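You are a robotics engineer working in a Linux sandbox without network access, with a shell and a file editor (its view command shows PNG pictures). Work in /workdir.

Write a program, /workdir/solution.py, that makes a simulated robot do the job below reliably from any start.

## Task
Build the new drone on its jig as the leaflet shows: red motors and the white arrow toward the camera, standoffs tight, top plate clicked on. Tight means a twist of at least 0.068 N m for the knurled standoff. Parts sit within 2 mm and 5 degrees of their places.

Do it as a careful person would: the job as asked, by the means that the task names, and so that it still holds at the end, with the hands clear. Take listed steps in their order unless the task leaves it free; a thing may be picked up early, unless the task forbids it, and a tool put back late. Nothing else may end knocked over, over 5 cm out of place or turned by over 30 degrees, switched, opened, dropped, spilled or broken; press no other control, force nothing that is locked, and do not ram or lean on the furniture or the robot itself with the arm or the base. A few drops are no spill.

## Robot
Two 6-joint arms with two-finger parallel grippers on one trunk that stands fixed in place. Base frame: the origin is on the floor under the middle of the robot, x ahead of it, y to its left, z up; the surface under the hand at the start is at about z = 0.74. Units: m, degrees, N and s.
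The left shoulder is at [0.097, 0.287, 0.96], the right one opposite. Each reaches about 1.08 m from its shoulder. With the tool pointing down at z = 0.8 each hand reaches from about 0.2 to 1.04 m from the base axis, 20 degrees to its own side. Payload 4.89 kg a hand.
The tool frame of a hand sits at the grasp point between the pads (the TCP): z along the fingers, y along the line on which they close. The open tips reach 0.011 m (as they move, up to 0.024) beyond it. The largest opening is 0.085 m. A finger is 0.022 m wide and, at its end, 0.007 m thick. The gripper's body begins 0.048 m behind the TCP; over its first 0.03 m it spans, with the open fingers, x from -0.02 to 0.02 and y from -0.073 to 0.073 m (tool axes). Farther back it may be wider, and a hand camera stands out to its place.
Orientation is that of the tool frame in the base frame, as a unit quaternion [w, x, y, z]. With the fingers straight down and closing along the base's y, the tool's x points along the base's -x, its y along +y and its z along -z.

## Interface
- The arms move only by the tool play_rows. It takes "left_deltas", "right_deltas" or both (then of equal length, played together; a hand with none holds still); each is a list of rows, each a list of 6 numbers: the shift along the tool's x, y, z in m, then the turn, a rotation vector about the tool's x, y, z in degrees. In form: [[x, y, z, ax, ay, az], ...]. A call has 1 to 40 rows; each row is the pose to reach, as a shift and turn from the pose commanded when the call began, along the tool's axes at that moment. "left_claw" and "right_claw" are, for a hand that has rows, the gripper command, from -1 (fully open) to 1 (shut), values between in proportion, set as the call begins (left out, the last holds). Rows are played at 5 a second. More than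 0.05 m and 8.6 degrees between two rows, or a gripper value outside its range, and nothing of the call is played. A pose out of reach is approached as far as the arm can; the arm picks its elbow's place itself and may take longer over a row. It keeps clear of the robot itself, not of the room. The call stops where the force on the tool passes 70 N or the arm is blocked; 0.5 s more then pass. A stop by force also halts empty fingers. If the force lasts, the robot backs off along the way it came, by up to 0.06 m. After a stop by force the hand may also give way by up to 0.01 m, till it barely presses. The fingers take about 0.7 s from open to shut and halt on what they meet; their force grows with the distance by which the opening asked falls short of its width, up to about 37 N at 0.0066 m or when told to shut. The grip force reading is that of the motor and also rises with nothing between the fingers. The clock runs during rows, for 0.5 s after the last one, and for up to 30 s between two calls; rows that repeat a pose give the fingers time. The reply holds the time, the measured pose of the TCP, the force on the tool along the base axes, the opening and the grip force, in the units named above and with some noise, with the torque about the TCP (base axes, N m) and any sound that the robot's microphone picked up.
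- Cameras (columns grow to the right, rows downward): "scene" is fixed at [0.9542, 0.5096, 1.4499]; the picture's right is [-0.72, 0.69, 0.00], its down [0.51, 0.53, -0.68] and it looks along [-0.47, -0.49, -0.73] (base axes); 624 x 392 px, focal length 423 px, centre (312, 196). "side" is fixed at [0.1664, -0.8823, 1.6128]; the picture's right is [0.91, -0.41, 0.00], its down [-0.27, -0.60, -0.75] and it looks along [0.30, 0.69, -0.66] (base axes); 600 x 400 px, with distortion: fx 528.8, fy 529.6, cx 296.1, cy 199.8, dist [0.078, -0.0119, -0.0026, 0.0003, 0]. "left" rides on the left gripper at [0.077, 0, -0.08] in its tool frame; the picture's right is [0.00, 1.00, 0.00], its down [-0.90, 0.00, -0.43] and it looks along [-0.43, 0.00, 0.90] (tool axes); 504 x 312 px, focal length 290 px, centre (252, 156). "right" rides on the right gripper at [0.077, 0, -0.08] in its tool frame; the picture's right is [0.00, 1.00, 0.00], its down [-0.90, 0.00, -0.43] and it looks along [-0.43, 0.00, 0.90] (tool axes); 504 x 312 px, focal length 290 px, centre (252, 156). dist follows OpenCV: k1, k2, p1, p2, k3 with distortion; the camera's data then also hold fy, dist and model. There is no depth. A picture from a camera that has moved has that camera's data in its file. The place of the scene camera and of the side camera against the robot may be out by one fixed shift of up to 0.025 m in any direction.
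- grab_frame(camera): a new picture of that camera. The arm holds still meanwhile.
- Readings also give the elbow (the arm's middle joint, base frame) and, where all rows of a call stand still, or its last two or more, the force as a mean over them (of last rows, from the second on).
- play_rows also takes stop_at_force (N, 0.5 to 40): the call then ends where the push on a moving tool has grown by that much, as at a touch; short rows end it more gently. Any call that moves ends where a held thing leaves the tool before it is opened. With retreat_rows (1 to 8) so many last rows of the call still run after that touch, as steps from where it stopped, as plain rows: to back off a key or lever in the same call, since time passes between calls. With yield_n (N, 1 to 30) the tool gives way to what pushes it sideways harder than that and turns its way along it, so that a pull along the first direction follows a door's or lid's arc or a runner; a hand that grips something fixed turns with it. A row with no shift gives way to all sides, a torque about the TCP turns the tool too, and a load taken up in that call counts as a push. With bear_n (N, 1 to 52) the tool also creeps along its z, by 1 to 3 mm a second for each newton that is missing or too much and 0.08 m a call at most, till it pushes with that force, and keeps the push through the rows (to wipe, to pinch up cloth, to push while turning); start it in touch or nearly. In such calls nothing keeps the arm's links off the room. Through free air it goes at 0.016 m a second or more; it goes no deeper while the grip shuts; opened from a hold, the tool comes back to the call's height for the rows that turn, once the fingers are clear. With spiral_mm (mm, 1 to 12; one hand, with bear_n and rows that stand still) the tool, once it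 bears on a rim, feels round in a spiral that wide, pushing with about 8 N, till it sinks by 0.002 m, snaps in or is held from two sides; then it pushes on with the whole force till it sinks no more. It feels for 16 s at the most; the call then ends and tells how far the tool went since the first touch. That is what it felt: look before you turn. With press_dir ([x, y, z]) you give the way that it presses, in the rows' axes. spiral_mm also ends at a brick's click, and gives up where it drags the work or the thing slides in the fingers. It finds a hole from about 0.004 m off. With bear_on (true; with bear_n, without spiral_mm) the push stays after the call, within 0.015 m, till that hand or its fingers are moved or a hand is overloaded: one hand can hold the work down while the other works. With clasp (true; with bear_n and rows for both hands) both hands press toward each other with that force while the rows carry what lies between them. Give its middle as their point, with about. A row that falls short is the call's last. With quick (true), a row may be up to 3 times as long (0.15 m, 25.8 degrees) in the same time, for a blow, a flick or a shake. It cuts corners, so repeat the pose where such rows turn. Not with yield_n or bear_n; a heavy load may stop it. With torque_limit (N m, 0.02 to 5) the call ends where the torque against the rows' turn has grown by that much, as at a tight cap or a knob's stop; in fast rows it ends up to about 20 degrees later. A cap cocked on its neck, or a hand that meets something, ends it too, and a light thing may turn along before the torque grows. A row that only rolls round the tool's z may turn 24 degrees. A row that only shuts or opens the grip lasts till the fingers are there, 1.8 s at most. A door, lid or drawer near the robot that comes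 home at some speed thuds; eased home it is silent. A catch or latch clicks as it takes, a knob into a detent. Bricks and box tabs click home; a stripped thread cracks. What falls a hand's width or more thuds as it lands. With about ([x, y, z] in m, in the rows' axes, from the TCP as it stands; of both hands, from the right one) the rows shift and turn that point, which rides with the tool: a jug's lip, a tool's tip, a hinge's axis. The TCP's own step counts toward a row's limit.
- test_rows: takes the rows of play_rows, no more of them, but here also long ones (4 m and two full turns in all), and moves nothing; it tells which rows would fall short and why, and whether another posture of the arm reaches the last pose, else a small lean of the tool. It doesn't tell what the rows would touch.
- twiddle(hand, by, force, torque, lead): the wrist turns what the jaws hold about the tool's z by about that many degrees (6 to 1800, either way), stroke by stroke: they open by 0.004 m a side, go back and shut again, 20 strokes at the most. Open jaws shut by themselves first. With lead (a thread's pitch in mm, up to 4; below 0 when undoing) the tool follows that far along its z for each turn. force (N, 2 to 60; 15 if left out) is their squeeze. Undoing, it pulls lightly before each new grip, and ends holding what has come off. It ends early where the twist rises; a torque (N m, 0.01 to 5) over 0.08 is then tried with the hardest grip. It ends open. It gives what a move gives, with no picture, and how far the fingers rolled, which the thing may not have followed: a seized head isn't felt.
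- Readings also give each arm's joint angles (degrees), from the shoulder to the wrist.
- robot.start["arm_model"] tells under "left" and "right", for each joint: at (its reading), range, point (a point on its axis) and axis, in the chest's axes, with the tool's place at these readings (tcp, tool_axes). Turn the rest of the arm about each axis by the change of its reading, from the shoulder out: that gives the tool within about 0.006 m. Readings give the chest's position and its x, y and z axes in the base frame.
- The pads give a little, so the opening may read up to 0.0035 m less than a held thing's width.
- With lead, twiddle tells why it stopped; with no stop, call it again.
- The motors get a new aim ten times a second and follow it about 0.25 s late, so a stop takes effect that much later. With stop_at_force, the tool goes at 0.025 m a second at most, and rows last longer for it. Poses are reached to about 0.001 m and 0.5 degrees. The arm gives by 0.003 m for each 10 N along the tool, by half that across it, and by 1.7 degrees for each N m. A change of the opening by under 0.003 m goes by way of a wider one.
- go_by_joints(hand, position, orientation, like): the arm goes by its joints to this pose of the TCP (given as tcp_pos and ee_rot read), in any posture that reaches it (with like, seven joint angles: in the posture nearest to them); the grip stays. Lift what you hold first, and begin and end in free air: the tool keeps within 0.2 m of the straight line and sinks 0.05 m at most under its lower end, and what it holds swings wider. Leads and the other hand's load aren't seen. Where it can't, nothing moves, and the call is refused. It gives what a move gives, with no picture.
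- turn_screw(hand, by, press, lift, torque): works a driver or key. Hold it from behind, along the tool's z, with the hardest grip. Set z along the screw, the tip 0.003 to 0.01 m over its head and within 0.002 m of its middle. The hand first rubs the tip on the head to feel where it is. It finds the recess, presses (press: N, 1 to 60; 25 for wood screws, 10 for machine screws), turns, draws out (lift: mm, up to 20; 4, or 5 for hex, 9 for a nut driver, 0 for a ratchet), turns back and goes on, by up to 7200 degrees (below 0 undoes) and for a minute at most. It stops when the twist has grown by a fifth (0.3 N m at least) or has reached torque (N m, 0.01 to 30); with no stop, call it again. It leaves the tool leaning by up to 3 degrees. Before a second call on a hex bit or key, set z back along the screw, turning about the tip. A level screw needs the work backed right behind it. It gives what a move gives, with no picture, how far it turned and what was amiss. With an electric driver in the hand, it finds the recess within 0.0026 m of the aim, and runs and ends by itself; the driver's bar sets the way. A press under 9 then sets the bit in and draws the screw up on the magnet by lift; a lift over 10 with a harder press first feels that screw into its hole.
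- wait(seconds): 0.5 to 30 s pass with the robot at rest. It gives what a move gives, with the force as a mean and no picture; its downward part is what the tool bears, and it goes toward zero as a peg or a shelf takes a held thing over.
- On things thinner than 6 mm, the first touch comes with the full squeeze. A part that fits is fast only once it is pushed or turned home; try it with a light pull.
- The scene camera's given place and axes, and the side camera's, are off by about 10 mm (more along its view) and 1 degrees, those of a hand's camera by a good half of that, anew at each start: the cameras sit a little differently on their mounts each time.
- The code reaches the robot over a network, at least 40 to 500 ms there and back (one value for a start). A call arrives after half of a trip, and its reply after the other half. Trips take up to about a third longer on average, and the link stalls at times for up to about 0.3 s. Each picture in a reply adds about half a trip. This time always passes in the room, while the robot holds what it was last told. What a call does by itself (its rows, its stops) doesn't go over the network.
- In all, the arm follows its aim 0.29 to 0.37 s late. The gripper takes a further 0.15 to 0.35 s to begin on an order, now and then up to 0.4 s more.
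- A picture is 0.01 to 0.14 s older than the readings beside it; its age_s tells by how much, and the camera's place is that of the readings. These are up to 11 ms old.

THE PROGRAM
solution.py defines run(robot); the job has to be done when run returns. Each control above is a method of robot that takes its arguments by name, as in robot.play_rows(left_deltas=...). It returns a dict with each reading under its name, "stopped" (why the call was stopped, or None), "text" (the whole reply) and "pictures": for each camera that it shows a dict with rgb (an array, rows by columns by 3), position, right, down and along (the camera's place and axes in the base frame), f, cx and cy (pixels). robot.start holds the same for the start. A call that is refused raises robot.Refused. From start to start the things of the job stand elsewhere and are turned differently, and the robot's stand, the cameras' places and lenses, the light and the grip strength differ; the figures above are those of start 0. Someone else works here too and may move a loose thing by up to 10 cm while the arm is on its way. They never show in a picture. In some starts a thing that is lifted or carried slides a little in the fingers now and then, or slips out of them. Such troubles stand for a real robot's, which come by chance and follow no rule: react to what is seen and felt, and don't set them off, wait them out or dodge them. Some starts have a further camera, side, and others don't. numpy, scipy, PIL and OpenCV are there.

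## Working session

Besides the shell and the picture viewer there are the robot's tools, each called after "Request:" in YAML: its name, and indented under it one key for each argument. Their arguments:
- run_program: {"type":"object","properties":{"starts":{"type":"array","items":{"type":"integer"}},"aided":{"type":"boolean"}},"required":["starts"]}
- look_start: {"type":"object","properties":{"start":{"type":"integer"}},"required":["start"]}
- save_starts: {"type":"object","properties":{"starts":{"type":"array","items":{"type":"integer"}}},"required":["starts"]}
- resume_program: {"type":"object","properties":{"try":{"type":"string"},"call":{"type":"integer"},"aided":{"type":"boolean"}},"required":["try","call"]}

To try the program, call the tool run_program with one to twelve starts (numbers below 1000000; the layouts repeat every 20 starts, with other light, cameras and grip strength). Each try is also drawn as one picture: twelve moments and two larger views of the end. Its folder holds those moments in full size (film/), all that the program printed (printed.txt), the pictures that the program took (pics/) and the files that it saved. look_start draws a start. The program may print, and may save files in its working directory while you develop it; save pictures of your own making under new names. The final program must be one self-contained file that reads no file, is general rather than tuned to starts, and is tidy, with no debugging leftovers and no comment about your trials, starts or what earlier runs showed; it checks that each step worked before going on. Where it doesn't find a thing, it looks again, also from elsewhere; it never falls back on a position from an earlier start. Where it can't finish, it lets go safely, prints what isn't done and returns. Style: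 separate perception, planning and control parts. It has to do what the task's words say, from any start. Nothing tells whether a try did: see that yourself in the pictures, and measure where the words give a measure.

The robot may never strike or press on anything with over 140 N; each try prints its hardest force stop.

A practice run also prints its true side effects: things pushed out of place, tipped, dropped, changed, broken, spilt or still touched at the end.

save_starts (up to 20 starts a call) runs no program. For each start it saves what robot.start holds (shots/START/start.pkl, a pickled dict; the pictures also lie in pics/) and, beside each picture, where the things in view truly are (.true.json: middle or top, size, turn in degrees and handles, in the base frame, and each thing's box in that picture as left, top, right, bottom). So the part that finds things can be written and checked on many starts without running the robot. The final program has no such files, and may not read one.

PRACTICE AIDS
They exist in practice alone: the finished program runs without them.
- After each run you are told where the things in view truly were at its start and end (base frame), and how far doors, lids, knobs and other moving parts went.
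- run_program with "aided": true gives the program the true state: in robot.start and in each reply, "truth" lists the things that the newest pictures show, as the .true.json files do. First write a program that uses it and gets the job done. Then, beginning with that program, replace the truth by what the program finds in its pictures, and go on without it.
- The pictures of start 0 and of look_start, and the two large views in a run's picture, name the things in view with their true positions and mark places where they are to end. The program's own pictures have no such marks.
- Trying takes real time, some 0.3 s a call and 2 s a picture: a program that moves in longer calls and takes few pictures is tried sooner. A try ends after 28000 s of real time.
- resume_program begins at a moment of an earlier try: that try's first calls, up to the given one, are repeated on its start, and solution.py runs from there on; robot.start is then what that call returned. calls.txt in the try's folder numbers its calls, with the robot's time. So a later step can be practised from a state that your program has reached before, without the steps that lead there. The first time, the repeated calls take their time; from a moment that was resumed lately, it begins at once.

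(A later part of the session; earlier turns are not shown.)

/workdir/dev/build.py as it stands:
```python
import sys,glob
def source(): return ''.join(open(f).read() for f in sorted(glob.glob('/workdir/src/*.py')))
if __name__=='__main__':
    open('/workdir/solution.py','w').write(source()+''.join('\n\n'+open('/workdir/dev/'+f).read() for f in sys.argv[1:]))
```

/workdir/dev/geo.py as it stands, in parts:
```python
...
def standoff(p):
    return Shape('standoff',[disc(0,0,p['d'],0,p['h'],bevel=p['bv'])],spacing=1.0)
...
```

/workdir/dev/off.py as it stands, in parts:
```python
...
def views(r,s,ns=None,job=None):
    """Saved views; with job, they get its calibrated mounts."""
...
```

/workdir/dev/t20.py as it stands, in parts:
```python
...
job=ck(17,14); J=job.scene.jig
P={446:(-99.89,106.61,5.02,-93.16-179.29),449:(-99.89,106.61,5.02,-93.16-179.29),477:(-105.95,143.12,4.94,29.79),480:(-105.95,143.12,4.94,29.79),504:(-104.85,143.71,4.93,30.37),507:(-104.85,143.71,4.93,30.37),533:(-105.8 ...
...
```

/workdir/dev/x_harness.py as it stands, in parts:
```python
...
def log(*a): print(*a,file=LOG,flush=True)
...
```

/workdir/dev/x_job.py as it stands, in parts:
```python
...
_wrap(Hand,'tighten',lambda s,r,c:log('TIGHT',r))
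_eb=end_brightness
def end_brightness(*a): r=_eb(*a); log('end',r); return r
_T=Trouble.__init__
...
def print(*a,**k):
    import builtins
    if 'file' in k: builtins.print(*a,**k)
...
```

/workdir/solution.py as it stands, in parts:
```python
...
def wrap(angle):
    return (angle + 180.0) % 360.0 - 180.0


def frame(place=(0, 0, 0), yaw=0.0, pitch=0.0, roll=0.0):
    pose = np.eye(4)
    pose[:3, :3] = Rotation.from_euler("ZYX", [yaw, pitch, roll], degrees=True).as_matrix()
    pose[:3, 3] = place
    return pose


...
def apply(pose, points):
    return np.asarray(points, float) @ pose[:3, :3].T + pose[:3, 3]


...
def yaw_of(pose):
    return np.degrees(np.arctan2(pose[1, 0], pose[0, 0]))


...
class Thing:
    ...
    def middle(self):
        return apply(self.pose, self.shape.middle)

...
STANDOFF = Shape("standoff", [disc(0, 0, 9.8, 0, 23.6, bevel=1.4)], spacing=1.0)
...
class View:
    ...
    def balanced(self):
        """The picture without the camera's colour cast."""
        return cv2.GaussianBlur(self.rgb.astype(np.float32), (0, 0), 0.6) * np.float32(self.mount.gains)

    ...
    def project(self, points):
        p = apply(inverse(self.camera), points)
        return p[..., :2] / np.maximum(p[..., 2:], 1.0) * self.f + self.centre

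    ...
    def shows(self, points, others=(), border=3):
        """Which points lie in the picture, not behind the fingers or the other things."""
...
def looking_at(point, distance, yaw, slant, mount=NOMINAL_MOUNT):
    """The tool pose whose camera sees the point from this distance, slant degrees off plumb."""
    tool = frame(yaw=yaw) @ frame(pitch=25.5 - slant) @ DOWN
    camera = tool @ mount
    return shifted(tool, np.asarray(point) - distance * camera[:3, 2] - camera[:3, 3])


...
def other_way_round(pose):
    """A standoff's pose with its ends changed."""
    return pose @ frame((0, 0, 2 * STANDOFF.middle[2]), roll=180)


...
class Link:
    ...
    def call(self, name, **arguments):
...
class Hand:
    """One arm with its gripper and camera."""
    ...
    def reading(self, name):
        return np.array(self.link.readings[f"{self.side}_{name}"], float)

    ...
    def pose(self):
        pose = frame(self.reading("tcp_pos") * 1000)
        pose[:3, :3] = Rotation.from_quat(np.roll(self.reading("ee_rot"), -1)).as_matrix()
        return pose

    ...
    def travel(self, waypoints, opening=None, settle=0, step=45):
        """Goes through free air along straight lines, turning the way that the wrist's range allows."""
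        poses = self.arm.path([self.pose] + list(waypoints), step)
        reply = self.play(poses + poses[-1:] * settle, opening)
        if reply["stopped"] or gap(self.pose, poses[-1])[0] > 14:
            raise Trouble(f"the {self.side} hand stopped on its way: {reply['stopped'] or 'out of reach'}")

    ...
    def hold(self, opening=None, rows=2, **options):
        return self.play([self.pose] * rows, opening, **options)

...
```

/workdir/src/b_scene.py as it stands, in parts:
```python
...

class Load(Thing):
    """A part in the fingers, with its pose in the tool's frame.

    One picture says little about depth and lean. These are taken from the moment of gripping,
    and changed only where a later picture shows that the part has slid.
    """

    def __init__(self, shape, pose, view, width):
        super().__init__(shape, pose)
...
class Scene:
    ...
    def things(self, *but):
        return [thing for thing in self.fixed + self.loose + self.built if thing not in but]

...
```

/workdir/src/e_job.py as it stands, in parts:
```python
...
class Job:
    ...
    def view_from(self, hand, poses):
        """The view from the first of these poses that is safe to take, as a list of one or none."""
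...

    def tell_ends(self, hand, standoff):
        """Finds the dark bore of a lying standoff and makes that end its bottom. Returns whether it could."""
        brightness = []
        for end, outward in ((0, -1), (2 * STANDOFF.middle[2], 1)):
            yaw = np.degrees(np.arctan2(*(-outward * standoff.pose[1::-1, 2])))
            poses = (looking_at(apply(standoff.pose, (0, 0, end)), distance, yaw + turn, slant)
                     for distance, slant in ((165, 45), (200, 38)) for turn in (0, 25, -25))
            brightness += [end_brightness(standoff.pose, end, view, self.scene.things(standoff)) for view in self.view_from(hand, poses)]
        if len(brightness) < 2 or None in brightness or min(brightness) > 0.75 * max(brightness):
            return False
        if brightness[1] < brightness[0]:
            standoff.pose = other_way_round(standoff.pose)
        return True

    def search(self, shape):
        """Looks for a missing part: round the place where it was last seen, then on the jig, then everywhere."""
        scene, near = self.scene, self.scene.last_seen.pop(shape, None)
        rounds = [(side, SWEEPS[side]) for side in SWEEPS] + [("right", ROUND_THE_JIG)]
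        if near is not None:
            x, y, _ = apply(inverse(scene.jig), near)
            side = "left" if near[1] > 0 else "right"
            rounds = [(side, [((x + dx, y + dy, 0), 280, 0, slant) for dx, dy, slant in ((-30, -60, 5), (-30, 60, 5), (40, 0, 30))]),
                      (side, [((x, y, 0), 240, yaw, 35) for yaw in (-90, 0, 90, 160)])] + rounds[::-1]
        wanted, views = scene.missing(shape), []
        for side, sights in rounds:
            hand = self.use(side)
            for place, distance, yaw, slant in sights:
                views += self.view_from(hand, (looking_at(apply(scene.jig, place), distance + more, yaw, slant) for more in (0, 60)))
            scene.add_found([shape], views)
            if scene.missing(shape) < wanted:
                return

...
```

```bash
cd /workdir; python3 - <<'E'
s=open('src/b_scene.py').read()
a=s.index('def end_brightness'); b=s.index('class Load')
s=s[:a]+'''def end_unevenness(pose, end, view, others):
    """How far the middle of one end of a standoff is from an evenly shaded face. Infinite where it is hidden."""
    spots = np.array([(x, y, 1) for x, y in itertools.product(np.arange(-2, 2.1, 0.5), repeat=2) if np.hypot(x, y) < 2.4])
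    points = apply(pose, spots * (1, 1, end))
    if not view.shows(points, others).all():
        return np.inf
    tones = cv2.remap(view.balanced[..., :2].sum(2), view.project(points)[None].astype(np.float32), None, cv2.INTER_LINEAR)[0]
    return np.std(tones - spots @ np.linalg.lstsq(spots, tones, rcond=None)[0]) / max(tones.mean(), 1)


'''+s[b:]
open('src/b_scene.py','w').write(s)
s=open('src/e_job.py').read()
a=s.index('    def tell_ends'); b=s.index('    def search')
s=s[:a]+'''    def tell_ends(self, hand, standoff):
        """Finds the closed end of a lying standoff and makes that its top. Returns whether it could."""
        unevenness = []
        for end, outward in ((0, -1), (2 * STANDOFF.middle[2], 1)):
            yaw = np.degrees(np.arctan2(*(-outward * standoff.pose[1::-1, 2])))
            poses = (looking_at(apply(standoff.pose, (0, 0, end)), distance, yaw + turn, slant)
                     for distance, slant in ((165, 45), (200, 38)) for turn in (0, 25, -25))
            unevenness.append(min((end_unevenness(standoff.pose, end, view, self.scene.things(standoff))
                                   for view in self.view_from(hand, poses)), default=np.inf))
        if min(unevenness) > 0.045 or max(unevenness) < 1.8 * min(unevenness):
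            return False
        if unevenness[0] < unevenness[1]:
            standoff.pose = other_way_round(standoff.pose)
        return True

'''+s[b:]
open('src/e_job.py','w').write(s)
h=open('dev/x_job.py').read()
h=h.replace("_eb=end_brightness\ndef end_brightness(*a)","_eb=end_unevenness\ndef end_unevenness(*a)")
open('dev/x_job.py','w').write(h)
E
cat > dev/x_tight.py <<'E'
def _yaw(h,tag):
    r=h.link.call('grab_frame',camera=h.side); p=h.pose[:2,3]/1000
    T=r.get('truth') or []; T=T['things'] if isinstance(T,dict) else T
    c=[t for t in T if 'standoff' in t['name'] and np.hypot(*(np.array(t['centre'][:2])-p))<0.01]
    log('X',tag,'yaw',[(t['yaw'],t['centre'][2],t['tilt']) for t in c])
def _mom(h,n=3):
    m=[]
    for _ in range(n): h.link.call('wait',seconds=0.5); m.append(h.reading('moment')[2])
    return np.round(m,3)
def _probe(h,angles):
    start=h.pose; h.hold(0); h.hold(); p=h.pose; out=[('g',float(h.reading('gripper_force')),_mom(h))]; last=0
    for a in angles:
        h.link.call('play_rows',**{h.side+'_deltas':[[0,0,0,0,0,(a-last)*s] for s in(.5,1,1)]}); last=a
        out.append((round(-wrap(yaw_of(h.pose)-yaw_of(p)),1),_mom(h)))
    log('X probe',*[' '.join(map(str,o)) for o in out],sep=' | '); h.hold(17); h.travel([start])
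def _tw(h,**a):
    r=h.link.call('twiddle',hand=h.side,**a); log('X tw',a,r['fingers rolled'],r['stopped']); return r
_K=[0]
def _tighten(h):
    k=_K[0]; _K[0]+=1; total=0
    for _ in range(4):
        r=_tw(h,by=1800,force=15,torque=0.1,lead=0.5); total+=r['fingers rolled']
        if r['stopped']: break
    _yaw(h,'seat%d'%k)
    if k==0:
        _probe(h,(3,8,16)); _yaw(h,'fwd')
        _probe(h,(-1.2,-2.4,-4,-7,-12)); _yaw(h,'undo')
        _tw(h,by=120,force=15,torque=0.1); _yaw(h,'again')
    if k==1:
        _tw(h,by=60,force=15,torque=0.1); _yaw(h,'0.1')
        _tw(h,by=60,force=15,torque=0.2); _yaw(h,'0.2')
    if k==2:
        _tw(h,by=60,force=60,torque=0.12); _yaw(h,'hard')
        _probe(h,(3,8,16)); _yaw(h,'fwd')
    if k==3:
        _probe(h,(3,8,16)); _yaw(h,'fwd')
        _tw(h,by=60,force=15,torque=0.3); _yaw(h,'0.3')
    log('TIGHT',total); return total
Hand.tighten=_tighten
E
python3 dev/build.py x_harness.py x_job.py x_tight.py; python3 -c "import ast;ast.parse(open('solution.py').read())"; cd dev; cat >> t20.py <<'E'
for v in views(17,14,list(P),job):
    x,y,z,yaw=P[v.n]; T=J@frame((x,y,z),yaw,90)
    print(v.n,end_unevenness(T,0 if v.n in(446,477,504,533) else 23.6,v,job.scene.fixed))
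E
python3 t20.py | tail -8
```

```text
446 inf
449 0.010977412151845176
477 0.12640359442091445
480 0.012735868135221089
504 0.10001558251303233
507 0.009940497837152519
533 0.09007394150510306
536 0.012905073481114263
```

Request:
run_program:
  starts: [21,39,30,24,29,35,32,36,37,27,26,31]
  aided: true

```text
start 21: the program ran to its end; ended at 607 s after 289 calls; force stops 0; side effects: drone standoff is still touched; picture: runs/018_start21/film.png
truly, at the start (base frame, m): bottom plate middle [0.336, 0.151, 0.752], turned -3.0 degrees; red motor arm middle [0.698, -0.371, 0.76], turned 87.0 degrees; red motor arm middle [0.644, 0.156, 0.76], turned -87.0 degrees; blue motor arm middle [0.365, 0.341, 0.76], turned -110.0 degrees; blue motor arm middle [0.625, -0.278, 0.76], turned -112.0 degrees; clamp plate middle [0.416, -0.329, 0.754], turned 127.0 degrees; flight controller middle [0.684, -0.14, 0.745], turned -68.0 degrees; knurled standoff middle [0.616, 0.271, 0.752], turned -124.0 degrees; knurled standoff middle [0.408, -0.098, 0.752], turned 178.0 degrees; knurled standoff middle [0.345, -0.098, 0.752], turned 57.0 degrees; knurled standoff middle [0.527, 0.148, 0.752], turned -14.0 degrees; top plate middle [0.453, -0.219, 0.751], turned 156.0 degrees; camera box middle [0.456, 0.325, 0.75], turned -85.0 degrees; brown flat box right side middle [0.505, 0.443, 0.741], turned to -0.0 degrees (shut 90.0, open 0.0); brown flat box right back ear middle [0.6, 0.443, 0.741], turned to 0.0 degrees (shut 90.0, open 0.0); drone leaflet middle [0.855, -0.082, 0.873], turned -84.0 degrees
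truly, at the end (base frame, m): bottom plate middle [0.546, -0.05, 0.776], turned -90.0 degrees; red motor arm middle [0.499, -0.002, 0.787], turned 135.0 degrees; red motor arm middle [0.499, -0.097, 0.787], turned -135.0 degrees; blue motor arm middle [0.595, -0.002, 0.787], turned 45.0 degrees; blue motor arm middle [0.594, -0.097, 0.787], turned -45.0 degrees; clamp plate middle [0.547, -0.05, 0.779], turned 89.0 degrees; flight controller middle [0.684, -0.14, 0.745], turned -68.0 degrees; knurled standoff middle [0.567, -0.029, 0.786], turned -114.0 degrees; knurled standoff middle [0.408, -0.098, 0.752], turned 178.0 degrees; knurled standoff middle [0.345, -0.098, 0.752], turned 57.0 degrees; knurled standoff middle [0.527, 0.148, 0.752], turned -14.0 degrees; top plate middle [0.453, -0.219, 0.751], turned 156.0 degrees; drone leaflet middle [0.855, -0.082, 0.873], turned -84.0 degrees; timer cover middle [0.616, -0.65, 0.777], turned -90.0 degrees; camera box middle [0.456, 0.325, 0.75], turned -85.0 degrees
truly, parts that move: brown flat box right side turns from 90 (shut) to 0 (open) degrees: -0 at the start, -0 to -0 on the way, -0 at the end; brown flat box right back ear turns from 90 (shut) to 0 (open) degrees: 0 at the start, 0 to 0 on the way, 0 at the end; brown flat box front wall turns from 90 (shut) to 0 (open) degrees: -0 at the start, -0 to -0 on the way, -0 at the end; brown flat box wall top turns from 90 (shut) to 0 (open) degrees: -0 at the start, -0 to -0 on the way, -0 at the end; brown flat box inner wall turns from 90 (shut) to 0 (open) degrees: -0 at the start, -0 to -0 on the way, -0 at the end; brown flat box right front ear turns from 90 (shut) to 0 (open) degrees: -0 at the start, -0 to -0 on the way, -0 at the end; brown flat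 box right lid wing turns from 90 (shut) to 0 (open) degrees: 0 at the start, 0 to 0 on the way, 0 at the end

start 39: the program ran to its end; ended at 699 s after 317 calls; force stops 0; side effects: drone standoff is still touched; picture: runs/018_start39/film.png
truly, at the start (base frame, m): bottom plate middle [0.334, 0.227, 0.752], turned -177.0 degrees; red motor arm middle [0.52, -0.228, 0.76], turned -179.0 degrees; red motor arm middle [0.469, 0.149, 0.76], turned 31.0 degrees; blue motor arm middle [0.721, 0.337, 0.76], turned -105.0 degrees; blue motor arm middle [0.59, 0.212, 0.76], turned 108.0 degrees; clamp plate middle [0.361, -0.129, 0.758], turned 18.0 degrees; knurled standoff middle [0.394, -0.056, 0.752], turned -115.0 degrees; knurled standoff middle [0.419, 0.069, 0.752], turned 102.0 degrees; knurled standoff middle [0.318, 0.032, 0.752], turned -128.0 degrees; knurled standoff middle [0.429, -0.287, 0.752], turned 177.0 degrees; top plate middle [0.649, -0.143, 0.752], turned -146.0 degrees; camera box middle [0.456, 0.375, 0.75], turned -85.0 degrees; brown flat box right side middle [0.505, 0.493, 0.741], turned to -0.0 degrees (shut 90.0, open 0.0); brown flat box right back ear middle [0.6, 0.493, 0.741], turned to 0.0 degrees (shut 90.0, open 0.0); brown flat box right front ear middle [0.408, 0.493, 0.741], turned to -0.0 degrees (shut 90.0, open 0.0); brown flat box right lid wing middle [0.696, 0.503, 0.741], turned to 0.0 degrees (shut 90.0, open 0.0)
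truly, at the end (base frame, m): bottom plate middle [0.545, 0.0, 0.776], turned -90.0 degrees; red motor arm middle [0.498, -0.048, 0.787], turned -134.0 degrees; red motor arm middle [0.499, 0.048, 0.787], turned 135.0 degrees; blue motor arm middle [0.593, -0.047, 0.787], turned -45.0 degrees; blue motor arm middle [0.594, 0.047, 0.787], turned 44.0 degrees; clamp plate middle [0.546, 0.0, 0.779], turned 0.0 degrees; flight controller middle [0.356, -0.128, 0.745], turned 8.0 degrees; knurled standoff middle [0.419, 0.069, 0.752], turned 102.0 degrees; knurled standoff middle [0.567, 0.021, 0.786], turned -164.0 degrees; top plate middle [0.649, -0.143, 0.752], turned -146.0 degrees; drone leaflet middle [0.828, -0.01, 0.873], turned -90.0 degrees; brown flat box right front ear middle [0.408, 0.493, 0.741], turned to -0.0 degrees (shut 90.0, open 0.0); brown flat box front wall middle [0.409, 0.6, 0.741], turned to -0.0 degrees (shut 90.0, open 0.0); brown flat box wall top middle [0.381, 0.6, 0.741], turned to -0.0 degrees (shut 90.0, open 0.0); brown flat box inner wall middle [0.353, 0.6, 0.741], turned to -0.0 degrees (shut 90.0, open 0.0); brown flat box right side middle [0.505, 0.493, 0.741], turned to -0.0 degrees (shut 90.0, open 0.0)
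truly, parts that move: brown flat box right side turns from 90 (shut) to 0 (open) degrees: -0 at the start, -0 to -0 on the way, -0 at the end; brown flat box right back ear turns from 90 (shut) to 0 (open) degrees: 0 at the start, 0 to 0 on the way, 0 at the end; brown flat box right front ear turns from 90 (shut) to 0 (open) degrees: -0 at the start, -0 to -0 on the way, -0 at the end; brown flat box right lid wing turns from 90 (shut) to 0 (open) degrees: 0 at the start, 0 to 0 on the way, 0 at the end; brown flat box front wall turns from 90 (shut) to 0 (open) degrees: -0 at the start, -0 to -0 on the way, -0 at the end; brown flat box wall top turns from 90 (shut) to 0 (open) degrees: -0 at the start, -0 to -0 on the way, -0 at the end; brown flat box inner wall turns from 90 (shut) to 0 (open) degrees: -0 at the start, -0 to -0 on the way, -0 at the end; brown flat box lid turns from 90 (shut) to 0 (open) degrees: 0 at the start, 0 to 0 on the way, 0 at the end

start 30: the program ran to its end; ended at 652 s after 284 calls; force stops 0; side effects: drone standoff is still touched; picture: runs/018_start30/film.png
truly, at the start (base frame, m): bottom plate middle [0.585, 0.267, 0.764], turned 33.0 degrees; red motor arm middle [0.673, -0.144, 0.76], turned -85.0 degrees; red motor arm middle [0.777, 0.031, 0.76], turned 106.0 degrees; blue motor arm middle [0.424, 0.187, 0.76], turned 86.0 degrees; blue motor arm middle [0.766, -0.163, 0.76], turned -105.0 degrees; clamp plate middle [0.486, -0.195, 0.759], turned -90.0 degrees; flight controller middle [0.447, -0.223, 0.745], turned -170.0 degrees; knurled standoff middle [0.501, 0.231, 0.752], turned -99.0 degrees; knurled standoff middle [0.432, 0.007, 0.752], turned -44.0 degrees; knurled standoff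 middle [0.56, -0.24, 0.752], turned -37.0 degrees; knurled standoff middle [0.769, 0.174, 0.752], turned -36.0 degrees; top plate middle [0.492, -0.079, 0.751], turned -13.0 degrees; camera box middle [0.556, 0.425, 0.75], turned -85.0 degrees
truly, at the end (base frame, m): bottom plate middle [0.646, 0.05, 0.776], turned -90.0 degrees; red motor arm middle [0.599, 0.097, 0.787], turned 135.0 degrees; red motor arm middle [0.599, 0.002, 0.787], turned -135.0 degrees; blue motor arm middle [0.694, 0.097, 0.787], turned 45.0 degrees; blue motor arm middle [0.694, 0.002, 0.787], turned -45.0 degrees; clamp plate middle [0.647, 0.05, 0.779], turned -90.0 degrees; flight controller middle [0.447, -0.223, 0.745], turned -170.0 degrees; knurled standoff middle [0.501, 0.231, 0.752], turned -99.0 degrees; knurled standoff middle [0.432, 0.007, 0.752], turned -44.0 degrees; knurled standoff middle [0.668, 0.071, 0.786], turned -25.0 degrees; knurled standoff middle [0.769, 0.174, 0.752], turned -36.0 degrees; top plate middle [0.492, -0.079, 0.751], turned -13.0 degrees; drone leaflet middle [0.948, 0.033, 0.873], turned -94.0 degrees; brown flat box right front ear middle [0.508, 0.543, 0.741], turned to -0.0 degrees (shut 90.0, open 0.0); brown flat box inner wall middle [0.453, 0.65, 0.741], turned to -0.0 degrees (shut 90.0, open 0.0); brown flat box wall top middle [0.481, 0.65, 0.741], turned to -0.0 degrees (shut 90.0, open 0.0)
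truly, parts that move: brown flat box right front ear turns from 90 (shut) to 0 (open) degrees: -0 at the start, -0 to -0 on the way, -0 at the end; brown flat box inner wall turns from 90 (shut) to 0 (open) degrees: -0 at the start, -0 to -0 on the way, -0 at the end; brown flat box wall top turns from 90 (shut) to 0 (open) degrees: -0 at the start, -0 to -0 on the way, -0 at the end; brown flat box right side turns from 90 (shut) to 0 (open) degrees: -0 at the start, -0 to -0 on the way, -0 at the end; brown flat box right back ear turns from 90 (shut) to 0 (open) degrees: 0 at the start, 0 to 0 on the way, 0 at the end; brown flat box right lid wing turns from 90 (shut) to 0 (open) degrees: 0 at the start, 0 to 0 on the way, 0 at the end; brown flat box front wall turns from 90 (shut) to 0 (open) degrees: -0 at the start, -0 to -0 on the way, -0 at the end

start 24: the program ran to its end; ended at 611 s after 307 calls; force stops 0; side effects: drone standoff is still touched; picture: runs/018_start24/film.png
truly, at the start (base frame, m): bottom plate middle [0.441, 0.22, 0.763], turned -180.0 degrees; red motor arm middle [0.701, -0.186, 0.76], turned -79.0 degrees; red motor arm middle [0.644, 0.351, 0.76], turned 143.0 degrees; blue motor arm middle [0.543, 0.152, 0.76], turned -159.0 degrees; blue motor arm middle [0.722, -0.03, 0.76], turned -85.0 degrees; clamp plate middle [0.38, -0.055, 0.747], turned -123.0 degrees; flight controller middle [0.436, -0.184, 0.745], turned -154.0 degrees; knurled standoff middle [0.446, -0.111, 0.752], turned -109.0 degrees; knurled standoff middle [0.738, 0.058, 0.752], turned 93.0 degrees; knurled standoff middle [0.574, 0.277, 0.752], turned -24.0 degrees; knurled standoff middle [0.637, -0.268, 0.752], turned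 103.0 degrees; top plate middle [0.538, -0.193, 0.751], turned -82.0 degrees; camera box middle [0.506, 0.375, 0.75], turned -85.0 degrees; brown flat box right front ear middle [0.458, 0.493, 0.741], turned to -0.0 degrees (shut 90.0, open 0.0); brown flat box right side middle [0.555, 0.493, 0.741], turned to -0.0 degrees (shut 90.0, open 0.0); brown flat box right back ear middle [0.65, 0.493, 0.741], turned to 0.0 degrees (shut 90.0, open 0.0)
truly, at the end (base frame, m): bottom plate middle [0.595, 0.0, 0.776], turned -90.0 degrees; red motor arm middle [0.548, -0.047, 0.787], turned -135.0 degrees; red motor arm middle [0.548, 0.048, 0.787], turned 135.0 degrees; blue motor arm middle [0.643, 0.047, 0.787], turned 45.0 degrees; blue motor arm middle [0.643, -0.048, 0.787], turned -45.0 degrees; clamp plate middle [0.596, 0.0, 0.779], turned -90.0 degrees; flight controller middle [0.436, -0.184, 0.745], turned -154.0 degrees; knurled standoff middle [0.617, 0.021, 0.786], turned -9.0 degrees; knurled standoff middle [0.637, -0.268, 0.752], turned 103.0 degrees; top plate middle [0.538, -0.193, 0.751], turned -82.0 degrees; drone leaflet middle [0.88, 0.03, 0.873], turned -84.0 degrees; camera box middle [0.506, 0.375, 0.75], turned -85.0 degrees; timer cover middle [0.666, -0.6, 0.777], turned -90.0 degrees
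truly, parts that move: brown flat box right front ear turns from 90 (shut) to 0 (open) degrees: -0 at the start, -0 to -0 on the way, -0 at the end; brown flat box right side turns from 90 (shut) to 0 (open) degrees: -0 at the start, -0 to -0 on the way, -0 at the end; brown flat box right back ear turns from 90 (shut) to 0 (open) degrees: 0 at the start, 0 to 0 on the way, 0 at the end; brown flat box inner wall turns from 90 (shut) to 0 (open) degrees: -0 at the start, -0 to -0 on the way, -0 at the end; brown flat box wall top turns from 90 (shut) to 0 (open) degrees: -0 at the start, -0 to -0 on the way, -0 at the end; brown flat box front wall turns from 90 (shut) to 0 (open) degrees: -0 at the start, -0 to -0 on the way, -0 at the end; brown flat box right lid wing turns from 90 (shut) to 0 (open) degrees: 0 at the start, 0 to 0 on the way, 0 at the end; brown flat box back wall turns from 90 (shut) to 0 (open) degrees: -0 at the start, -0 to -0 on the way, -0 at the end

start 29: the program ran to its end; ended at 234 s after 117 calls; force stops 0; side effects: none; picture: runs/018_start29/film.png
truly, at the start (base frame, m): bottom plate middle [0.497, 0.155, 0.763], turned 58.0 degrees; red motor arm middle [0.534, -0.401, 0.76], turned 111.0 degrees; red motor arm middle [0.757, 0.191, 0.76], turned -97.0 degrees; blue motor arm middle [0.787, 0.053, 0.76], turned 88.0 degrees; blue motor arm middle [0.698, -0.265, 0.76], turned 8.0 degrees; clamp plate middle [0.783, -0.392, 0.747], turned -143.0 degrees; flight controller middle [0.507, 0.052, 0.745], turned 4.0 degrees; knurled standoff middle [0.701, 0.146, 0.752], turned -160.0 degrees; knurled standoff middle [0.701, 0.104, 0.752], turned -45.0 degrees; knurled standoff middle [0.529,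 -0.131, 0.745], turned -95.0 degrees; knurled standoff middle [0.796, -0.064, 0.752], turned -136.0 degrees; top plate middle [0.498, -0.205, 0.751], turned 132.0 degrees; brown flat box right side middle [0.605, 0.393, 0.741], turned to -0.0 degrees (shut 90.0, open 0.0); brown flat box right back ear middle [0.7, 0.393, 0.741], turned to 0.0 degrees (shut 90.0, open 0.0); camera box middle [0.556, 0.275, 0.75], turned -85.0 degrees; brown flat box right front ear middle [0.508, 0.393, 0.741], turned to -0.0 degrees (shut 90.0, open 0.0)
truly, at the end (base frame, m): bottom plate middle [0.628, -0.34, 0.752], turned -119.0 degrees; red motor arm middle [0.534, -0.401, 0.76], turned 111.0 degrees; red motor arm middle [0.757, 0.191, 0.76], turned -97.0 degrees; blue motor arm middle [0.787, 0.053, 0.76], turned 88.0 degrees; blue motor arm middle [0.698, -0.265, 0.76], turned 8.0 degrees; clamp plate middle [0.783, -0.392, 0.747], turned -143.0 degrees; flight controller middle [0.507, 0.052, 0.745], turned 4.0 degrees; knurled standoff middle [0.701, 0.146, 0.752], turned -160.0 degrees; knurled standoff middle [0.701, 0.104, 0.752], turned -45.0 degrees; knurled standoff middle [0.529, -0.131, 0.745], turned -95.0 degrees; knurled standoff middle [0.796, -0.064, 0.752], turned -136.0 degrees; top plate middle [0.498, -0.205, 0.751], turned 132.0 degrees; drone leaflet middle [0.945, -0.112, 0.873], turned -89.0 degrees; timer cover middle [0.716, -0.7, 0.777], turned -90.0 degrees
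truly, parts that move: brown flat box right side turns from 90 (shut) to 0 (open) degrees: -0 at the start, -0 to -0 on the way, -0 at the end; brown flat box right back ear turns from 90 (shut) to 0 (open) degrees: 0 at the start, 0 to 0 on the way, 0 at the end; brown flat box right front ear turns from 90 (shut) to 0 (open) degrees: -0 at the start, -0 to -0 on the way, -0 at the end; brown flat box inner wall turns from 90 (shut) to 0 (open) degrees: -0 at the start, -0 to -0 on the way, -0 at the end; brown flat box wall top turns from 90 (shut) to 0 (open) degrees: -0 at the start, -0 to -0 on the way, -0 at the end; brown flat box front wall turns from 90 (shut) to 0 (open) degrees: -0 at the start, -0 to -0 on the way, -0 at the end; brown flat box left front ear turns from 90 (shut) to 0 (open) degrees: -0 at the start, -0 to -0 on the way, -0 at the end; brown flat box right lid wing turns from 90 (shut) to 0 (open) degrees: 0 at the start, 0 to 0 on the way, 0 at the end

start 35: the program ran to its end; ended at 879 s after 385 calls; force stops 0; side effects: drone standoff is still touched; picture: runs/018_start35/film.png
truly, at the start (base frame, m): bottom plate middle [0.434, 0.122, 0.755], turned -172.0 degrees; red motor arm middle [0.676, -0.26, 0.76], turned -90.0 degrees; red motor arm middle [0.824, 0.239, 0.76], turned 173.0 degrees; blue motor arm middle [0.708, 0.126, 0.76], turned 50.0 degrees; blue motor arm middle [0.764, -0.266, 0.76], turned -65.0 degrees; clamp plate middle [0.477, -0.029, 0.76], turned -82.0 degrees; flight controller middle [0.436, -0.156, 0.745], turned 52.0 degrees; knurled standoff middle [0.582, -0.088, 0.76], turned 74.0 degrees; knurled standoff middle [0.53, -0.17, 0.752], turned 77.0 degrees; knurled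 standoff middle [0.786, -0.098, 0.752], turned 123.0 degrees; knurled standoff middle [0.48, -0.135, 0.752], turned 142.0 degrees; top plate middle [0.6, -0.204, 0.751], turned 177.0 degrees; camera box middle [0.556, 0.325, 0.75], turned -85.0 degrees; brown flat box right side middle [0.605, 0.443, 0.741], turned to -0.0 degrees (shut 90.0, open 0.0); brown flat box right front ear middle [0.508, 0.443, 0.741], turned to -0.0 degrees (shut 90.0, open 0.0); brown flat box right back ear middle [0.7, 0.443, 0.741], turned to 0.0 degrees (shut 90.0, open 0.0)
truly, at the end (base frame, m): bottom plate middle [0.646, -0.05, 0.776], turned -90.0 degrees; red motor arm middle [0.599, -0.003, 0.787], turned 135.0 degrees; red motor arm middle [0.599, -0.098, 0.787], turned -135.0 degrees; blue motor arm middle [0.694, -0.002, 0.787], turned 45.0 degrees; blue motor arm middle [0.694, -0.098, 0.787], turned -45.0 degrees; clamp plate middle [0.646, -0.05, 0.779], turned -90.0 degrees; flight controller middle [0.436, -0.156, 0.745], turned 52.0 degrees; knurled standoff middle [0.667, -0.03, 0.786], turned 96.0 degrees; knurled standoff middle [0.53, -0.17, 0.752], turned 77.0 degrees; knurled standoff middle [0.786, -0.098, 0.752], turned 123.0 degrees; knurled standoff middle [0.48, -0.135, 0.752], turned 142.0 degrees; top plate middle [0.6, -0.204, 0.751], turned 177.0 degrees; drone leaflet middle [0.968, -0.027, 0.873], turned -99.0 degrees; brown flat box inner wall middle [0.453, 0.55, 0.741], turned to -0.0 degrees (shut 90.0, open 0.0); brown flat box wall top middle [0.481, 0.55, 0.741], turned to -0.0 degrees (shut 90.0, open 0.0); brown flat box front wall middle [0.509, 0.55, 0.741], turned to -0.0 degrees (shut 90.0, open 0.0)
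truly, parts that move: brown flat box right side turns from 90 (shut) to 0 (open) degrees: -0 at the start, -0 to -0 on the way, -0 at the end; brown flat box right front ear turns from 90 (shut) to 0 (open) degrees: -0 at the start, -0 to -0 on the way, -0 at the end; brown flat box right back ear turns from 90 (shut) to 0 (open) degrees: 0 at the start, 0 to 0 on the way, 0 at the end; brown flat box inner wall turns from 90 (shut) to 0 (open) degrees: -0 at the start, -0 to -0 on the way, -0 at the end; brown flat box wall top turns from 90 (shut) to 0 (open) degrees: -0 at the start, -0 to -0 on the way, -0 at the end; brown flat box front wall turns from 90 (shut) to 0 (open) degrees: -0 at the start, -0 to -0 on the way, -0 at the end; brown flat box right lid wing turns from 90 (shut) to 0 (open) degrees: 0 at the start, 0 to 0 on the way, 0 at the end

start 32: the program ran to its end; ended at 656 s after 358 calls; force stops 0; side effects: drone standoff is still touched; picture: runs/018_start32/film.png
truly, at the start (base frame, m): bottom plate middle [0.474, 0.156, 0.76], turned -109.0 degrees; red motor arm middle [0.524, -0.169, 0.76], turned 162.0 degrees; red motor arm middle [0.73, 0.307, 0.76], turned 162.0 degrees; blue motor arm middle [0.661, 0.097, 0.76], turned -151.0 degrees; blue motor arm middle [0.709, -0.265, 0.76], turned 52.0 degrees; clamp plate middle [0.505, -0.281, 0.759], turned -29.0 degrees; flight controller middle [0.475, -0.082, 0.745], turned -167.0 degrees; knurled standoff middle [0.657, 0.246, 0.752], turned -179.0 degrees; knurled standoff middle [0.415, -0.284, 0.752], turned -175.0 degrees; knurled standoff middle [0.683, -0.061, 0.76], turned -81.0 degrees; knurled standoff middle [0.762, 0.11, 0.752], turned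 -101.0 degrees; top plate middle [0.611, -0.293, 0.751], turned 174.0 degrees; camera box middle [0.556, 0.325, 0.75], turned -85.0 degrees; brown flat box right front ear middle [0.508, 0.443, 0.741], turned to -0.0 degrees (shut 90.0, open 0.0); brown flat box right side middle [0.605, 0.443, 0.741], turned to -0.0 degrees (shut 90.0, open 0.0); brown flat box right back ear middle [0.7, 0.443, 0.741], turned to 0.0 degrees (shut 90.0, open 0.0)
truly, at the end (base frame, m): bottom plate middle [0.645, -0.05, 0.776], turned -90.0 degrees; red motor arm middle [0.599, -0.098, 0.787], turned -135.0 degrees; red motor arm middle [0.598, -0.002, 0.787], turned 135.0 degrees; blue motor arm middle [0.693, -0.097, 0.787], turned -45.0 degrees; blue motor arm middle [0.694, -0.002, 0.787], turned 45.0 degrees; clamp plate middle [0.646, -0.049, 0.779], turned 0.0 degrees; flight controller middle [0.475, -0.082, 0.745], turned -167.0 degrees; knurled standoff middle [0.657, 0.246, 0.752], turned -179.0 degrees; knurled standoff middle [0.667, -0.029, 0.786], turned -164.0 degrees; knurled standoff middle [0.671, -0.2, 0.752], turned -81.0 degrees; knurled standoff middle [0.762, 0.11, 0.752], turned -101.0 degrees; top plate middle [0.611, -0.293, 0.751], turned 174.0 degrees; drone leaflet middle [0.926, -0.113, 0.873], turned -91.0 degrees; brown flat box inner wall middle [0.453, 0.55, 0.741], turned to -0.0 degrees (shut 90.0, open 0.0); brown flat box wall top middle [0.481, 0.55, 0.741], turned to -0.0 degrees (shut 90.0, open 0.0); brown flat box front wall middle [0.509, 0.55, 0.741], turned to -0.0 degrees (shut 90.0, open 0.0)
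truly, parts that move: brown flat box right front ear turns from 90 (shut) to 0 (open) degrees: -0 at the start, -0 to -0 on the way, -0 at the end; brown flat box right side turns from 90 (shut) to 0 (open) degrees: -0 at the start, -0 to -0 on the way, -0 at the end; brown flat box right back ear turns from 90 (shut) to 0 (open) degrees: 0 at the start, 0 to 0 on the way, 0 at the end; brown flat box inner wall turns from 90 (shut) to 0 (open) degrees: -0 at the start, -0 to -0 on the way, -0 at the end; brown flat box wall top turns from 90 (shut) to 0 (open) degrees: -0 at the start, -0 to -0 on the way, -0 at the end; brown flat box front wall turns from 90 (shut) to 0 (open) degrees: -0 at the start, -0 to -0 on the way, -0 at the end; brown flat box right lid wing turns from 90 (shut) to 0 (open) degrees: 0 at the start, 0 to 0 on the way, 0 at the end

start 36: the program ran to its end; ended at 741 s after 324 calls; force stops 0; side effects: drone standoff is still touched; picture: runs/018_start36/film.png
truly, at the start (base frame, m): bottom plate middle [0.494, 0.194, 0.76], turned 171.0 degrees; red motor arm middle [0.598, -0.073, 0.76], turned 2.0 degrees; red motor arm middle [0.762, 0.263, 0.76], turned 94.0 degrees; blue motor arm middle [0.415, 0.016, 0.76], turned -93.0 degrees; blue motor arm middle [0.79, -0.099, 0.76], turned 94.0 degrees; clamp plate middle [0.493, 0.018, 0.751], turned 143.0 degrees; flight controller middle [0.541, -0.184, 0.745], turned -1.0 degrees; knurled standoff middle [0.734, 0.015, 0.76], turned -69.0 degrees; knurled standoff middle [0.621, 0.366, 0.752], turned 47.0 degrees; knurled standoff middle [0.605, 0.237, 0.752], turned 49.0 degrees; knurled standoff middle [0.768, 0.004, 0.752], turned 94.0 degrees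; top plate middle [0.686, -0.183, 0.751], turned 175.0 degrees; camera box middle [0.556, 0.425, 0.75], turned -85.0 degrees; brown flat box right front ear middle [0.508, 0.543, 0.741], turned to -0.0 degrees (shut 90.0, open 0.0); brown flat box right side middle [0.605, 0.543, 0.741], turned to -0.0 degrees (shut 90.0, open 0.0); brown flat box right back ear middle [0.7, 0.543, 0.741], turned to 0.0 degrees (shut 90.0, open 0.0)
truly, at the end (base frame, m): bottom plate middle [0.645, 0.05, 0.776], turned -90.0 degrees; red motor arm middle [0.598, 0.003, 0.787], turned -135.0 degrees; red motor arm middle [0.598, 0.098, 0.787], turned 135.0 degrees; blue motor arm middle [0.693, 0.002, 0.787], turned -45.0 degrees; blue motor arm middle [0.693, 0.097, 0.787], turned 45.0 degrees; clamp plate middle [0.646, 0.05, 0.779], turned 180.0 degrees; flight controller middle [0.541, -0.184, 0.745], turned -1.0 degrees; knurled standoff middle [0.73, -0.099, 0.752], turned -69.0 degrees; knurled standoff middle [0.667, 0.071, 0.786], turned 74.0 degrees; knurled standoff middle [0.605, 0.237, 0.752], turned 49.0 degrees; knurled standoff middle [0.768, 0.004, 0.752], turned 94.0 degrees; top plate middle [0.686, -0.183, 0.751], turned 175.0 degrees; drone leaflet middle [0.946, 0.15, 0.873], turned -87.0 degrees; camera box middle [0.556, 0.425, 0.75], turned -85.0 degrees; timer cover middle [0.716, -0.55, 0.777], turned -90.0 degrees
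truly, parts that move: brown flat box right front ear turns from 90 (shut) to 0 (open) degrees: -0 at the start, -0 to -0 on the way, -0 at the end; brown flat box right side turns from 90 (shut) to 0 (open) degrees: -0 at the start, -0 to -0 on the way, -0 at the end; brown flat box right back ear turns from 90 (shut) to 0 (open) degrees: 0 at the start, 0 to 0 on the way, 0 at the end; brown flat box inner wall turns from 90 (shut) to 0 (open) degrees: -0 at the start, -0 to -0 on the way, -0 at the end; brown flat box wall top turns from 90 (shut) to 0 (open) degrees: -0 at the start, -0 to -0 on the way, -0 at the end; brown flat box right lid wing turns from 90 (shut) to 0 (open) degrees: 0 at the start, 0 to 0 on the way, 0 at the end; brown flat box front wall turns from 90 (shut) to 0 (open) degrees: -0 at the start, -0 to -0 on the way, -0 at the end; brown flat box lid turns from 90 (shut) to 0 (open) degrees: 0 at the start, 0 to 0 on the way, 0 at the end

start 37: the program ran to its end; ended at 592 s after 305 calls; force stops 0; side effects: drone standoff is still touched; picture: runs/018_start37/film.png
truly, at the start (base frame, m): bottom plate middle [0.381, 0.271, 0.765], turned 64.0 degrees; red motor arm middle [0.348, -0.236, 0.76], turned 68.0 degrees; red motor arm middle [0.541, 0.261, 0.76], turned 69.0 degrees; blue motor arm middle [0.705, 0.335, 0.76], turned -122.0 degrees; blue motor arm middle [0.697, -0.086, 0.76], turned -100.0 degrees; clamp plate middle [0.338, -0.122, 0.747], turned 75.0 degrees; flight controller middle [0.454, -0.137, 0.745], turned 80.0 degrees; knurled standoff middle [0.542, -0.134, 0.752], turned 49.0 degrees; knurled standoff middle [0.333, 0.073, 0.752], turned 6.0 degrees; knurled standoff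 middle [0.483, 0.038, 0.76], turned -45.0 degrees; knurled standoff middle [0.444, 0.15, 0.752], turned 21.0 degrees; top plate middle [0.539, -0.227, 0.751], turned -143.0 degrees; drone leaflet middle [0.872, -0.032, 0.873], turned -83.0 degrees; brown flat box right back ear middle [0.6, 0.494, 0.741], turned to 0.0 degrees (shut 90.0, open 0.0); brown flat box right side middle [0.505, 0.493, 0.741], turned to -0.0 degrees (shut 90.0, open 0.0); camera box middle [0.456, 0.375, 0.75], turned -85.0 degrees
truly, at the end (base frame, m): bottom plate middle [0.545, 0.0, 0.776], turned -90.0 degrees; red motor arm middle [0.498, -0.047, 0.787], turned -135.0 degrees; red motor arm middle [0.499, 0.048, 0.787], turned 135.0 degrees; blue motor arm middle [0.594, 0.048, 0.787], turned 45.0 degrees; blue motor arm middle [0.593, -0.047, 0.787], turned -45.0 degrees; clamp plate middle [0.546, 0.001, 0.779], turned 90.0 degrees; flight controller middle [0.454, -0.137, 0.745], turned 80.0 degrees; knurled standoff middle [0.542, -0.134, 0.752], turned 49.0 degrees; knurled standoff middle [0.333, 0.073, 0.752], turned 6.0 degrees; knurled standoff middle [0.567, 0.021, 0.786], turned -32.0 degrees; knurled standoff middle [0.444, 0.15, 0.752], turned 21.0 degrees; top plate middle [0.539, -0.227, 0.751], turned -143.0 degrees; drone leaflet middle [0.872, -0.032, 0.873], turned -83.0 degrees; timer cover middle [0.616, -0.6, 0.777], turned -90.0 degrees; camera box middle [0.456, 0.375, 0.75], turned -85.0 degrees
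truly, parts that move: brown flat box right back ear turns from 90 (shut) to 0 (open) degrees: 0 at the start, 0 to 0 on the way, 0 at the end; brown flat box right side turns from 90 (shut) to 0 (open) degrees: -0 at the start, -0 to -0 on the way, -0 at the end; brown flat box right front ear turns from 90 (shut) to 0 (open) degrees: -0 at the start, -0 to -0 on the way, -0 at the end; brown flat box front wall turns from 90 (shut) to 0 (open) degrees: -0 at the start, -0 to -0 on the way, -0 at the end; brown flat box wall top turns from 90 (shut) to 0 (open) degrees: -0 at the start, -0 to -0 on the way, -0 at the end; brown flat box inner wall turns from 90 (shut) to 0 (open) degrees: -0 at the start, -0 to -0 on the way, -0 at the end; brown flat box right lid wing turns from 90 (shut) to 0 (open) degrees: 0 at the start, 0 to 0 on the way, 0 at the end

start 27: the program ran to its end; ended at 616 s after 340 calls; force stops 0; side effects: drone standoff is still touched; picture: runs/018_start27/film.png
truly, at the start (base frame, m): bottom plate middle [0.425, 0.289, 0.752], turned 13.0 degrees; red motor arm middle [0.645, -0.233, 0.76], turned -102.0 degrees; red motor arm middle [0.854, 0.267, 0.76], turned 137.0 degrees; blue motor arm middle [0.778, -0.039, 0.76], turned -74.0 degrees; blue motor arm middle [0.752, -0.221, 0.76], turned 88.0 degrees; clamp plate middle [0.623, -0.119, 0.753], turned 147.0 degrees; flight controller middle [0.579, -0.261, 0.745], turned 54.0 degrees; knurled standoff middle [0.694, 0.069, 0.76], turned -71.0 degrees; knurled standoff middle [0.539, 0.149, 0.752], turned 57.0 degrees; knurled standoff middle [0.687, 0.031, 0.76], turned -57.0 degrees; knurled standoff middle [0.632, 0.215, 0.752], turned -150.0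 degrees; top plate middle [0.441, -0.196, 0.751], turned 108.0 degrees; camera box middle [0.556, 0.375, 0.75], turned -85.0 degrees; brown flat box right back ear middle [0.7, 0.493, 0.741], turned to 0.0 degrees (shut 90.0, open 0.0); brown flat box right side middle [0.605, 0.493, 0.741], turned to -0.0 degrees (shut 90.0, open 0.0); brown flat box right lid wing middle [0.796, 0.503, 0.741], turned to 0.0 degrees (shut 90.0, open 0.0)
truly, at the end (base frame, m): bottom plate middle [0.646, 0.0, 0.776], turned -90.0 degrees; red motor arm middle [0.599, 0.047, 0.787], turned 135.0 degrees; red motor arm middle [0.599, -0.048, 0.787], turned -135.0 degrees; blue motor arm middle [0.694, -0.048, 0.787], turned -45.0 degrees; blue motor arm middle [0.694, 0.047, 0.787], turned 45.0 degrees; clamp plate middle [0.647, 0.0, 0.779], turned -180.0 degrees; flight controller middle [0.579, -0.261, 0.745], turned 54.0 degrees; knurled standoff middle [0.701, 0.149, 0.752], turned -71.0 degrees; knurled standoff middle [0.539, 0.149, 0.752], turned 57.0 degrees; knurled standoff middle [0.641, 0.149, 0.752], turned -57.0 degrees; knurled standoff middle [0.668, 0.021, 0.786], turned -137.0 degrees; top plate middle [0.441, -0.196, 0.751], turned 108.0 degrees; drone leaflet middle [0.943, -0.043, 0.873], turned -94.0 degrees; camera box middle [0.556, 0.375, 0.75], turned -85.0 degrees; timer cover middle [0.716, -0.6, 0.777], turned -90.0 degrees
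truly, parts that move: brown flat box right back ear turns from 90 (shut) to 0 (open) degrees: 0 at the start, 0 to 0 on the way, 0 at the end; brown flat box right side turns from 90 (shut) to 0 (open) degrees: -0 at the start, -0 to -0 on the way, -0 at the end; brown flat box right lid wing turns from 90 (shut) to 0 (open) degrees: 0 at the start, 0 to 0 on the way, 0 at the end; brown flat box inner wall turns from 90 (shut) to 0 (open) degrees: -0 at the start, -0 to -0 on the way, -0 at the end; brown flat box right front ear turns from 90 (shut) to 0 (open) degrees: -0 at the start, -0 to -0 on the way, -0 at the end; brown flat box wall top turns from 90 (shut) to 0 (open) degrees: -0 at the start, -0 to -0 on the way, -0 at the end; brown flat box front wall turns from 90 (shut) to 0 (open) degrees: -0 at the start, -0 to -0 on the way, -0 at the end; brown flat box lid flap turns from 90 (shut) to 0 (open) degrees: 0 at the start, 0 to 0 on the way, 0 at the end

start 26: the program ran to its end; ended at 166 s after 79 calls; force stops 0; side effects: none; picture: runs/018_start26/film.png
truly, at the start (base frame, m): bottom plate middle [0.692, 0.045, 0.757], turned -176.0 degrees; red motor arm middle [0.706, -0.421, 0.76], turned 58.0 degrees; red motor arm middle [0.84, -0.079, 0.76], turned 57.0 degrees; blue motor arm middle [0.806, 0.198, 0.76], turned -84.0 degrees; blue motor arm middle [0.833, -0.323, 0.76], turned -94.0 degrees; clamp plate middle [0.729, -0.152, 0.755], turned 144.0 degrees; flight controller middle [0.712, -0.231, 0.745], turned 111.0 degrees; knurled standoff middle [0.534, -0.197, 0.752], turned -106.0 degrees; knurled standoff middle [0.562, -0.166, 0.752], turned 16.0 degrees; knurled standoff middle [0.583,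 -0.371, 0.752], turned -144.0 degrees; knurled standoff middle [0.563, -0.126, 0.752], turned -81.0 degrees; top plate middle [0.604, -0.283, 0.751], turned -167.0 degrees; camera box middle [0.606, 0.275, 0.75], turned -85.0 degrees; brown flat box right side middle [0.655, 0.393, 0.741], turned to -0.0 degrees (shut 90.0, open 0.0); brown flat box right front ear middle [0.558, 0.393, 0.741], turned to -0.0 degrees (shut 90.0, open 0.0); brown flat box right back ear middle [0.75, 0.393, 0.741], turned to 0.0 degrees (shut 90.0, open 0.0)
truly, at the end (base frame, m): bottom plate middle [0.692, 0.045, 0.757], turned -176.0 degrees; red motor arm middle [0.706, -0.421, 0.76], turned 58.0 degrees; red motor arm middle [0.84, -0.079, 0.76], turned 57.0 degrees; blue motor arm middle [0.806, 0.198, 0.76], turned -84.0 degrees; blue motor arm middle [0.833, -0.323, 0.76], turned -94.0 degrees; clamp plate middle [0.797, 0.064, 0.747], turned 180.0 degrees; flight controller middle [0.712, -0.231, 0.745], turned 111.0 degrees; knurled standoff middle [0.534, -0.197, 0.752], turned -106.0 degrees; knurled standoff middle [0.562, -0.166, 0.752], turned 16.0 degrees; knurled standoff middle [0.583, -0.371, 0.752], turned -144.0 degrees; knurled standoff middle [0.563, -0.126, 0.752], turned -81.0 degrees; top plate middle [0.604, -0.283, 0.751], turned -167.0 degrees; drone leaflet middle [1.003, -0.09, 0.873], turned -91.0 degrees; camera box middle [0.606, 0.275, 0.75], turned -85.0 degrees; brown flat box right front ear middle [0.558, 0.393, 0.741], turned to -0.0 degrees (shut 90.0, open 0.0)
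truly, parts that move: brown flat box right side turns from 90 (shut) to 0 (open) degrees: -0 at the start, -0 to -0 on the way, -0 at the end; brown flat box right front ear turns from 90 (shut) to 0 (open) degrees: -0 at the start, -0 to -0 on the way, -0 at the end; brown flat box right back ear turns from 90 (shut) to 0 (open) degrees: 0 at the start, 0 to 0 on the way, 0 at the end; brown flat box front wall turns from 90 (shut) to 0 (open) degrees: -0 at the start, -0 to -0 on the way, -0 at the end; brown flat box inner wall turns from 90 (shut) to 0 (open) degrees: -0 at the start, -0 to -0 on the way, -0 at the end; brown flat box right lid wing turns from 90 (shut) to 0 (open) degrees: 0 at the start, 0 to 0 on the way, 0 at the end

start 31: the program ran to its end; ended at 664 s after 320 calls; force stops 0; side effects: drone standoff is still touched; picture: runs/018_start31/film.png
truly, at the start (base frame, m): bottom plate middle [0.54, -0.036, 0.758], turned -86.0 degrees; red motor arm middle [0.715, -0.178, 0.76], turned 83.0 degrees; red motor arm middle [0.804, 0.293, 0.76], turned -126.0 degrees; blue motor arm middle [0.78, 0.173, 0.76], turned 29.0 degrees; blue motor arm middle [0.835, -0.171, 0.76], turned 79.0 degrees; clamp plate middle [0.525, -0.152, 0.747], turned -165.0 degrees; flight controller middle [0.609, -0.273, 0.745], turned 25.0 degrees; knurled standoff middle [0.695, 0.024, 0.76], turned 41.0 degrees; knurled standoff middle [0.534, -0.209, 0.752], turned 31.0 degrees; knurled standoff middle [0.546, 0.299, 0.752], turned -180.0 degrees; knurled standoff middle [0.834, 0.03, 0.752], turned 136.0 degrees; top plate middle [0.632, -0.15, 0.751], turned 178.0 degrees; camera box middle [0.606, 0.375, 0.75], turned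 -85.0 degrees; brown flat box right front ear middle [0.558, 0.493, 0.741], turned to -0.0 degrees (shut 90.0, open 0.0)
truly, at the end (base frame, m): bottom plate middle [0.695, 0.0, 0.776], turned -90.0 degrees; red motor arm middle [0.648, 0.048, 0.787], turned 135.0 degrees; red motor arm middle [0.648, -0.048, 0.787], turned -135.0 degrees; blue motor arm middle [0.743, 0.047, 0.787], turned 44.0 degrees; blue motor arm middle [0.743, -0.048, 0.787], turned -45.0 degrees; clamp plate middle [0.695, 0.0, 0.779], turned 179.0 degrees; flight controller middle [0.609, -0.273, 0.745], turned 25.0 degrees; knurled standoff middle [0.676, 0.149, 0.752], turned 41.0 degrees; knurled standoff middle [0.534, -0.209, 0.752], turned 31.0 degrees; knurled standoff middle [0.717, 0.021, 0.786], turned -163.0 degrees; knurled standoff middle [0.834, 0.03, 0.752], turned 136.0 degrees; top plate middle [0.632, -0.15, 0.751], turned 178.0 degrees; drone leaflet middle [1.006, 0.031, 0.873], turned -85.0 degrees; camera box middle [0.606, 0.375, 0.75], turned -85.0 degrees
truly, parts that move: brown flat box right front ear turns from 90 (shut) to 0 (open) degrees: -0 at the start, -0 to -0 on the way, -0 at the end; brown flat box inner wall turns from 90 (shut) to 0 (open) degrees: -0 at the start, -0 to -0 on the way, -0 at the end; brown flat box wall top turns from 90 (shut) to 0 (open) degrees: -0 at the start, -0 to -0 on the way, -0 at the end; brown flat box front wall turns from 90 (shut) to 0 (open) degrees: -0 at the start, -0 to -0 on the way, -0 at the end; brown flat box right side turns from 90 (shut) to 0 (open) degrees: -0 at the start, -0 to -0 on the way, -0 at the end; brown flat box right back ear turns from 90 (shut) to 0 (open) degrees: 0 at the start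, 0 to 0 on the way, 0 at the end; brown flat box right lid wing turns from 90 (shut) to 0 (open) degrees: 0 at the start, 0 to 0 on the way, 0 at the end
```

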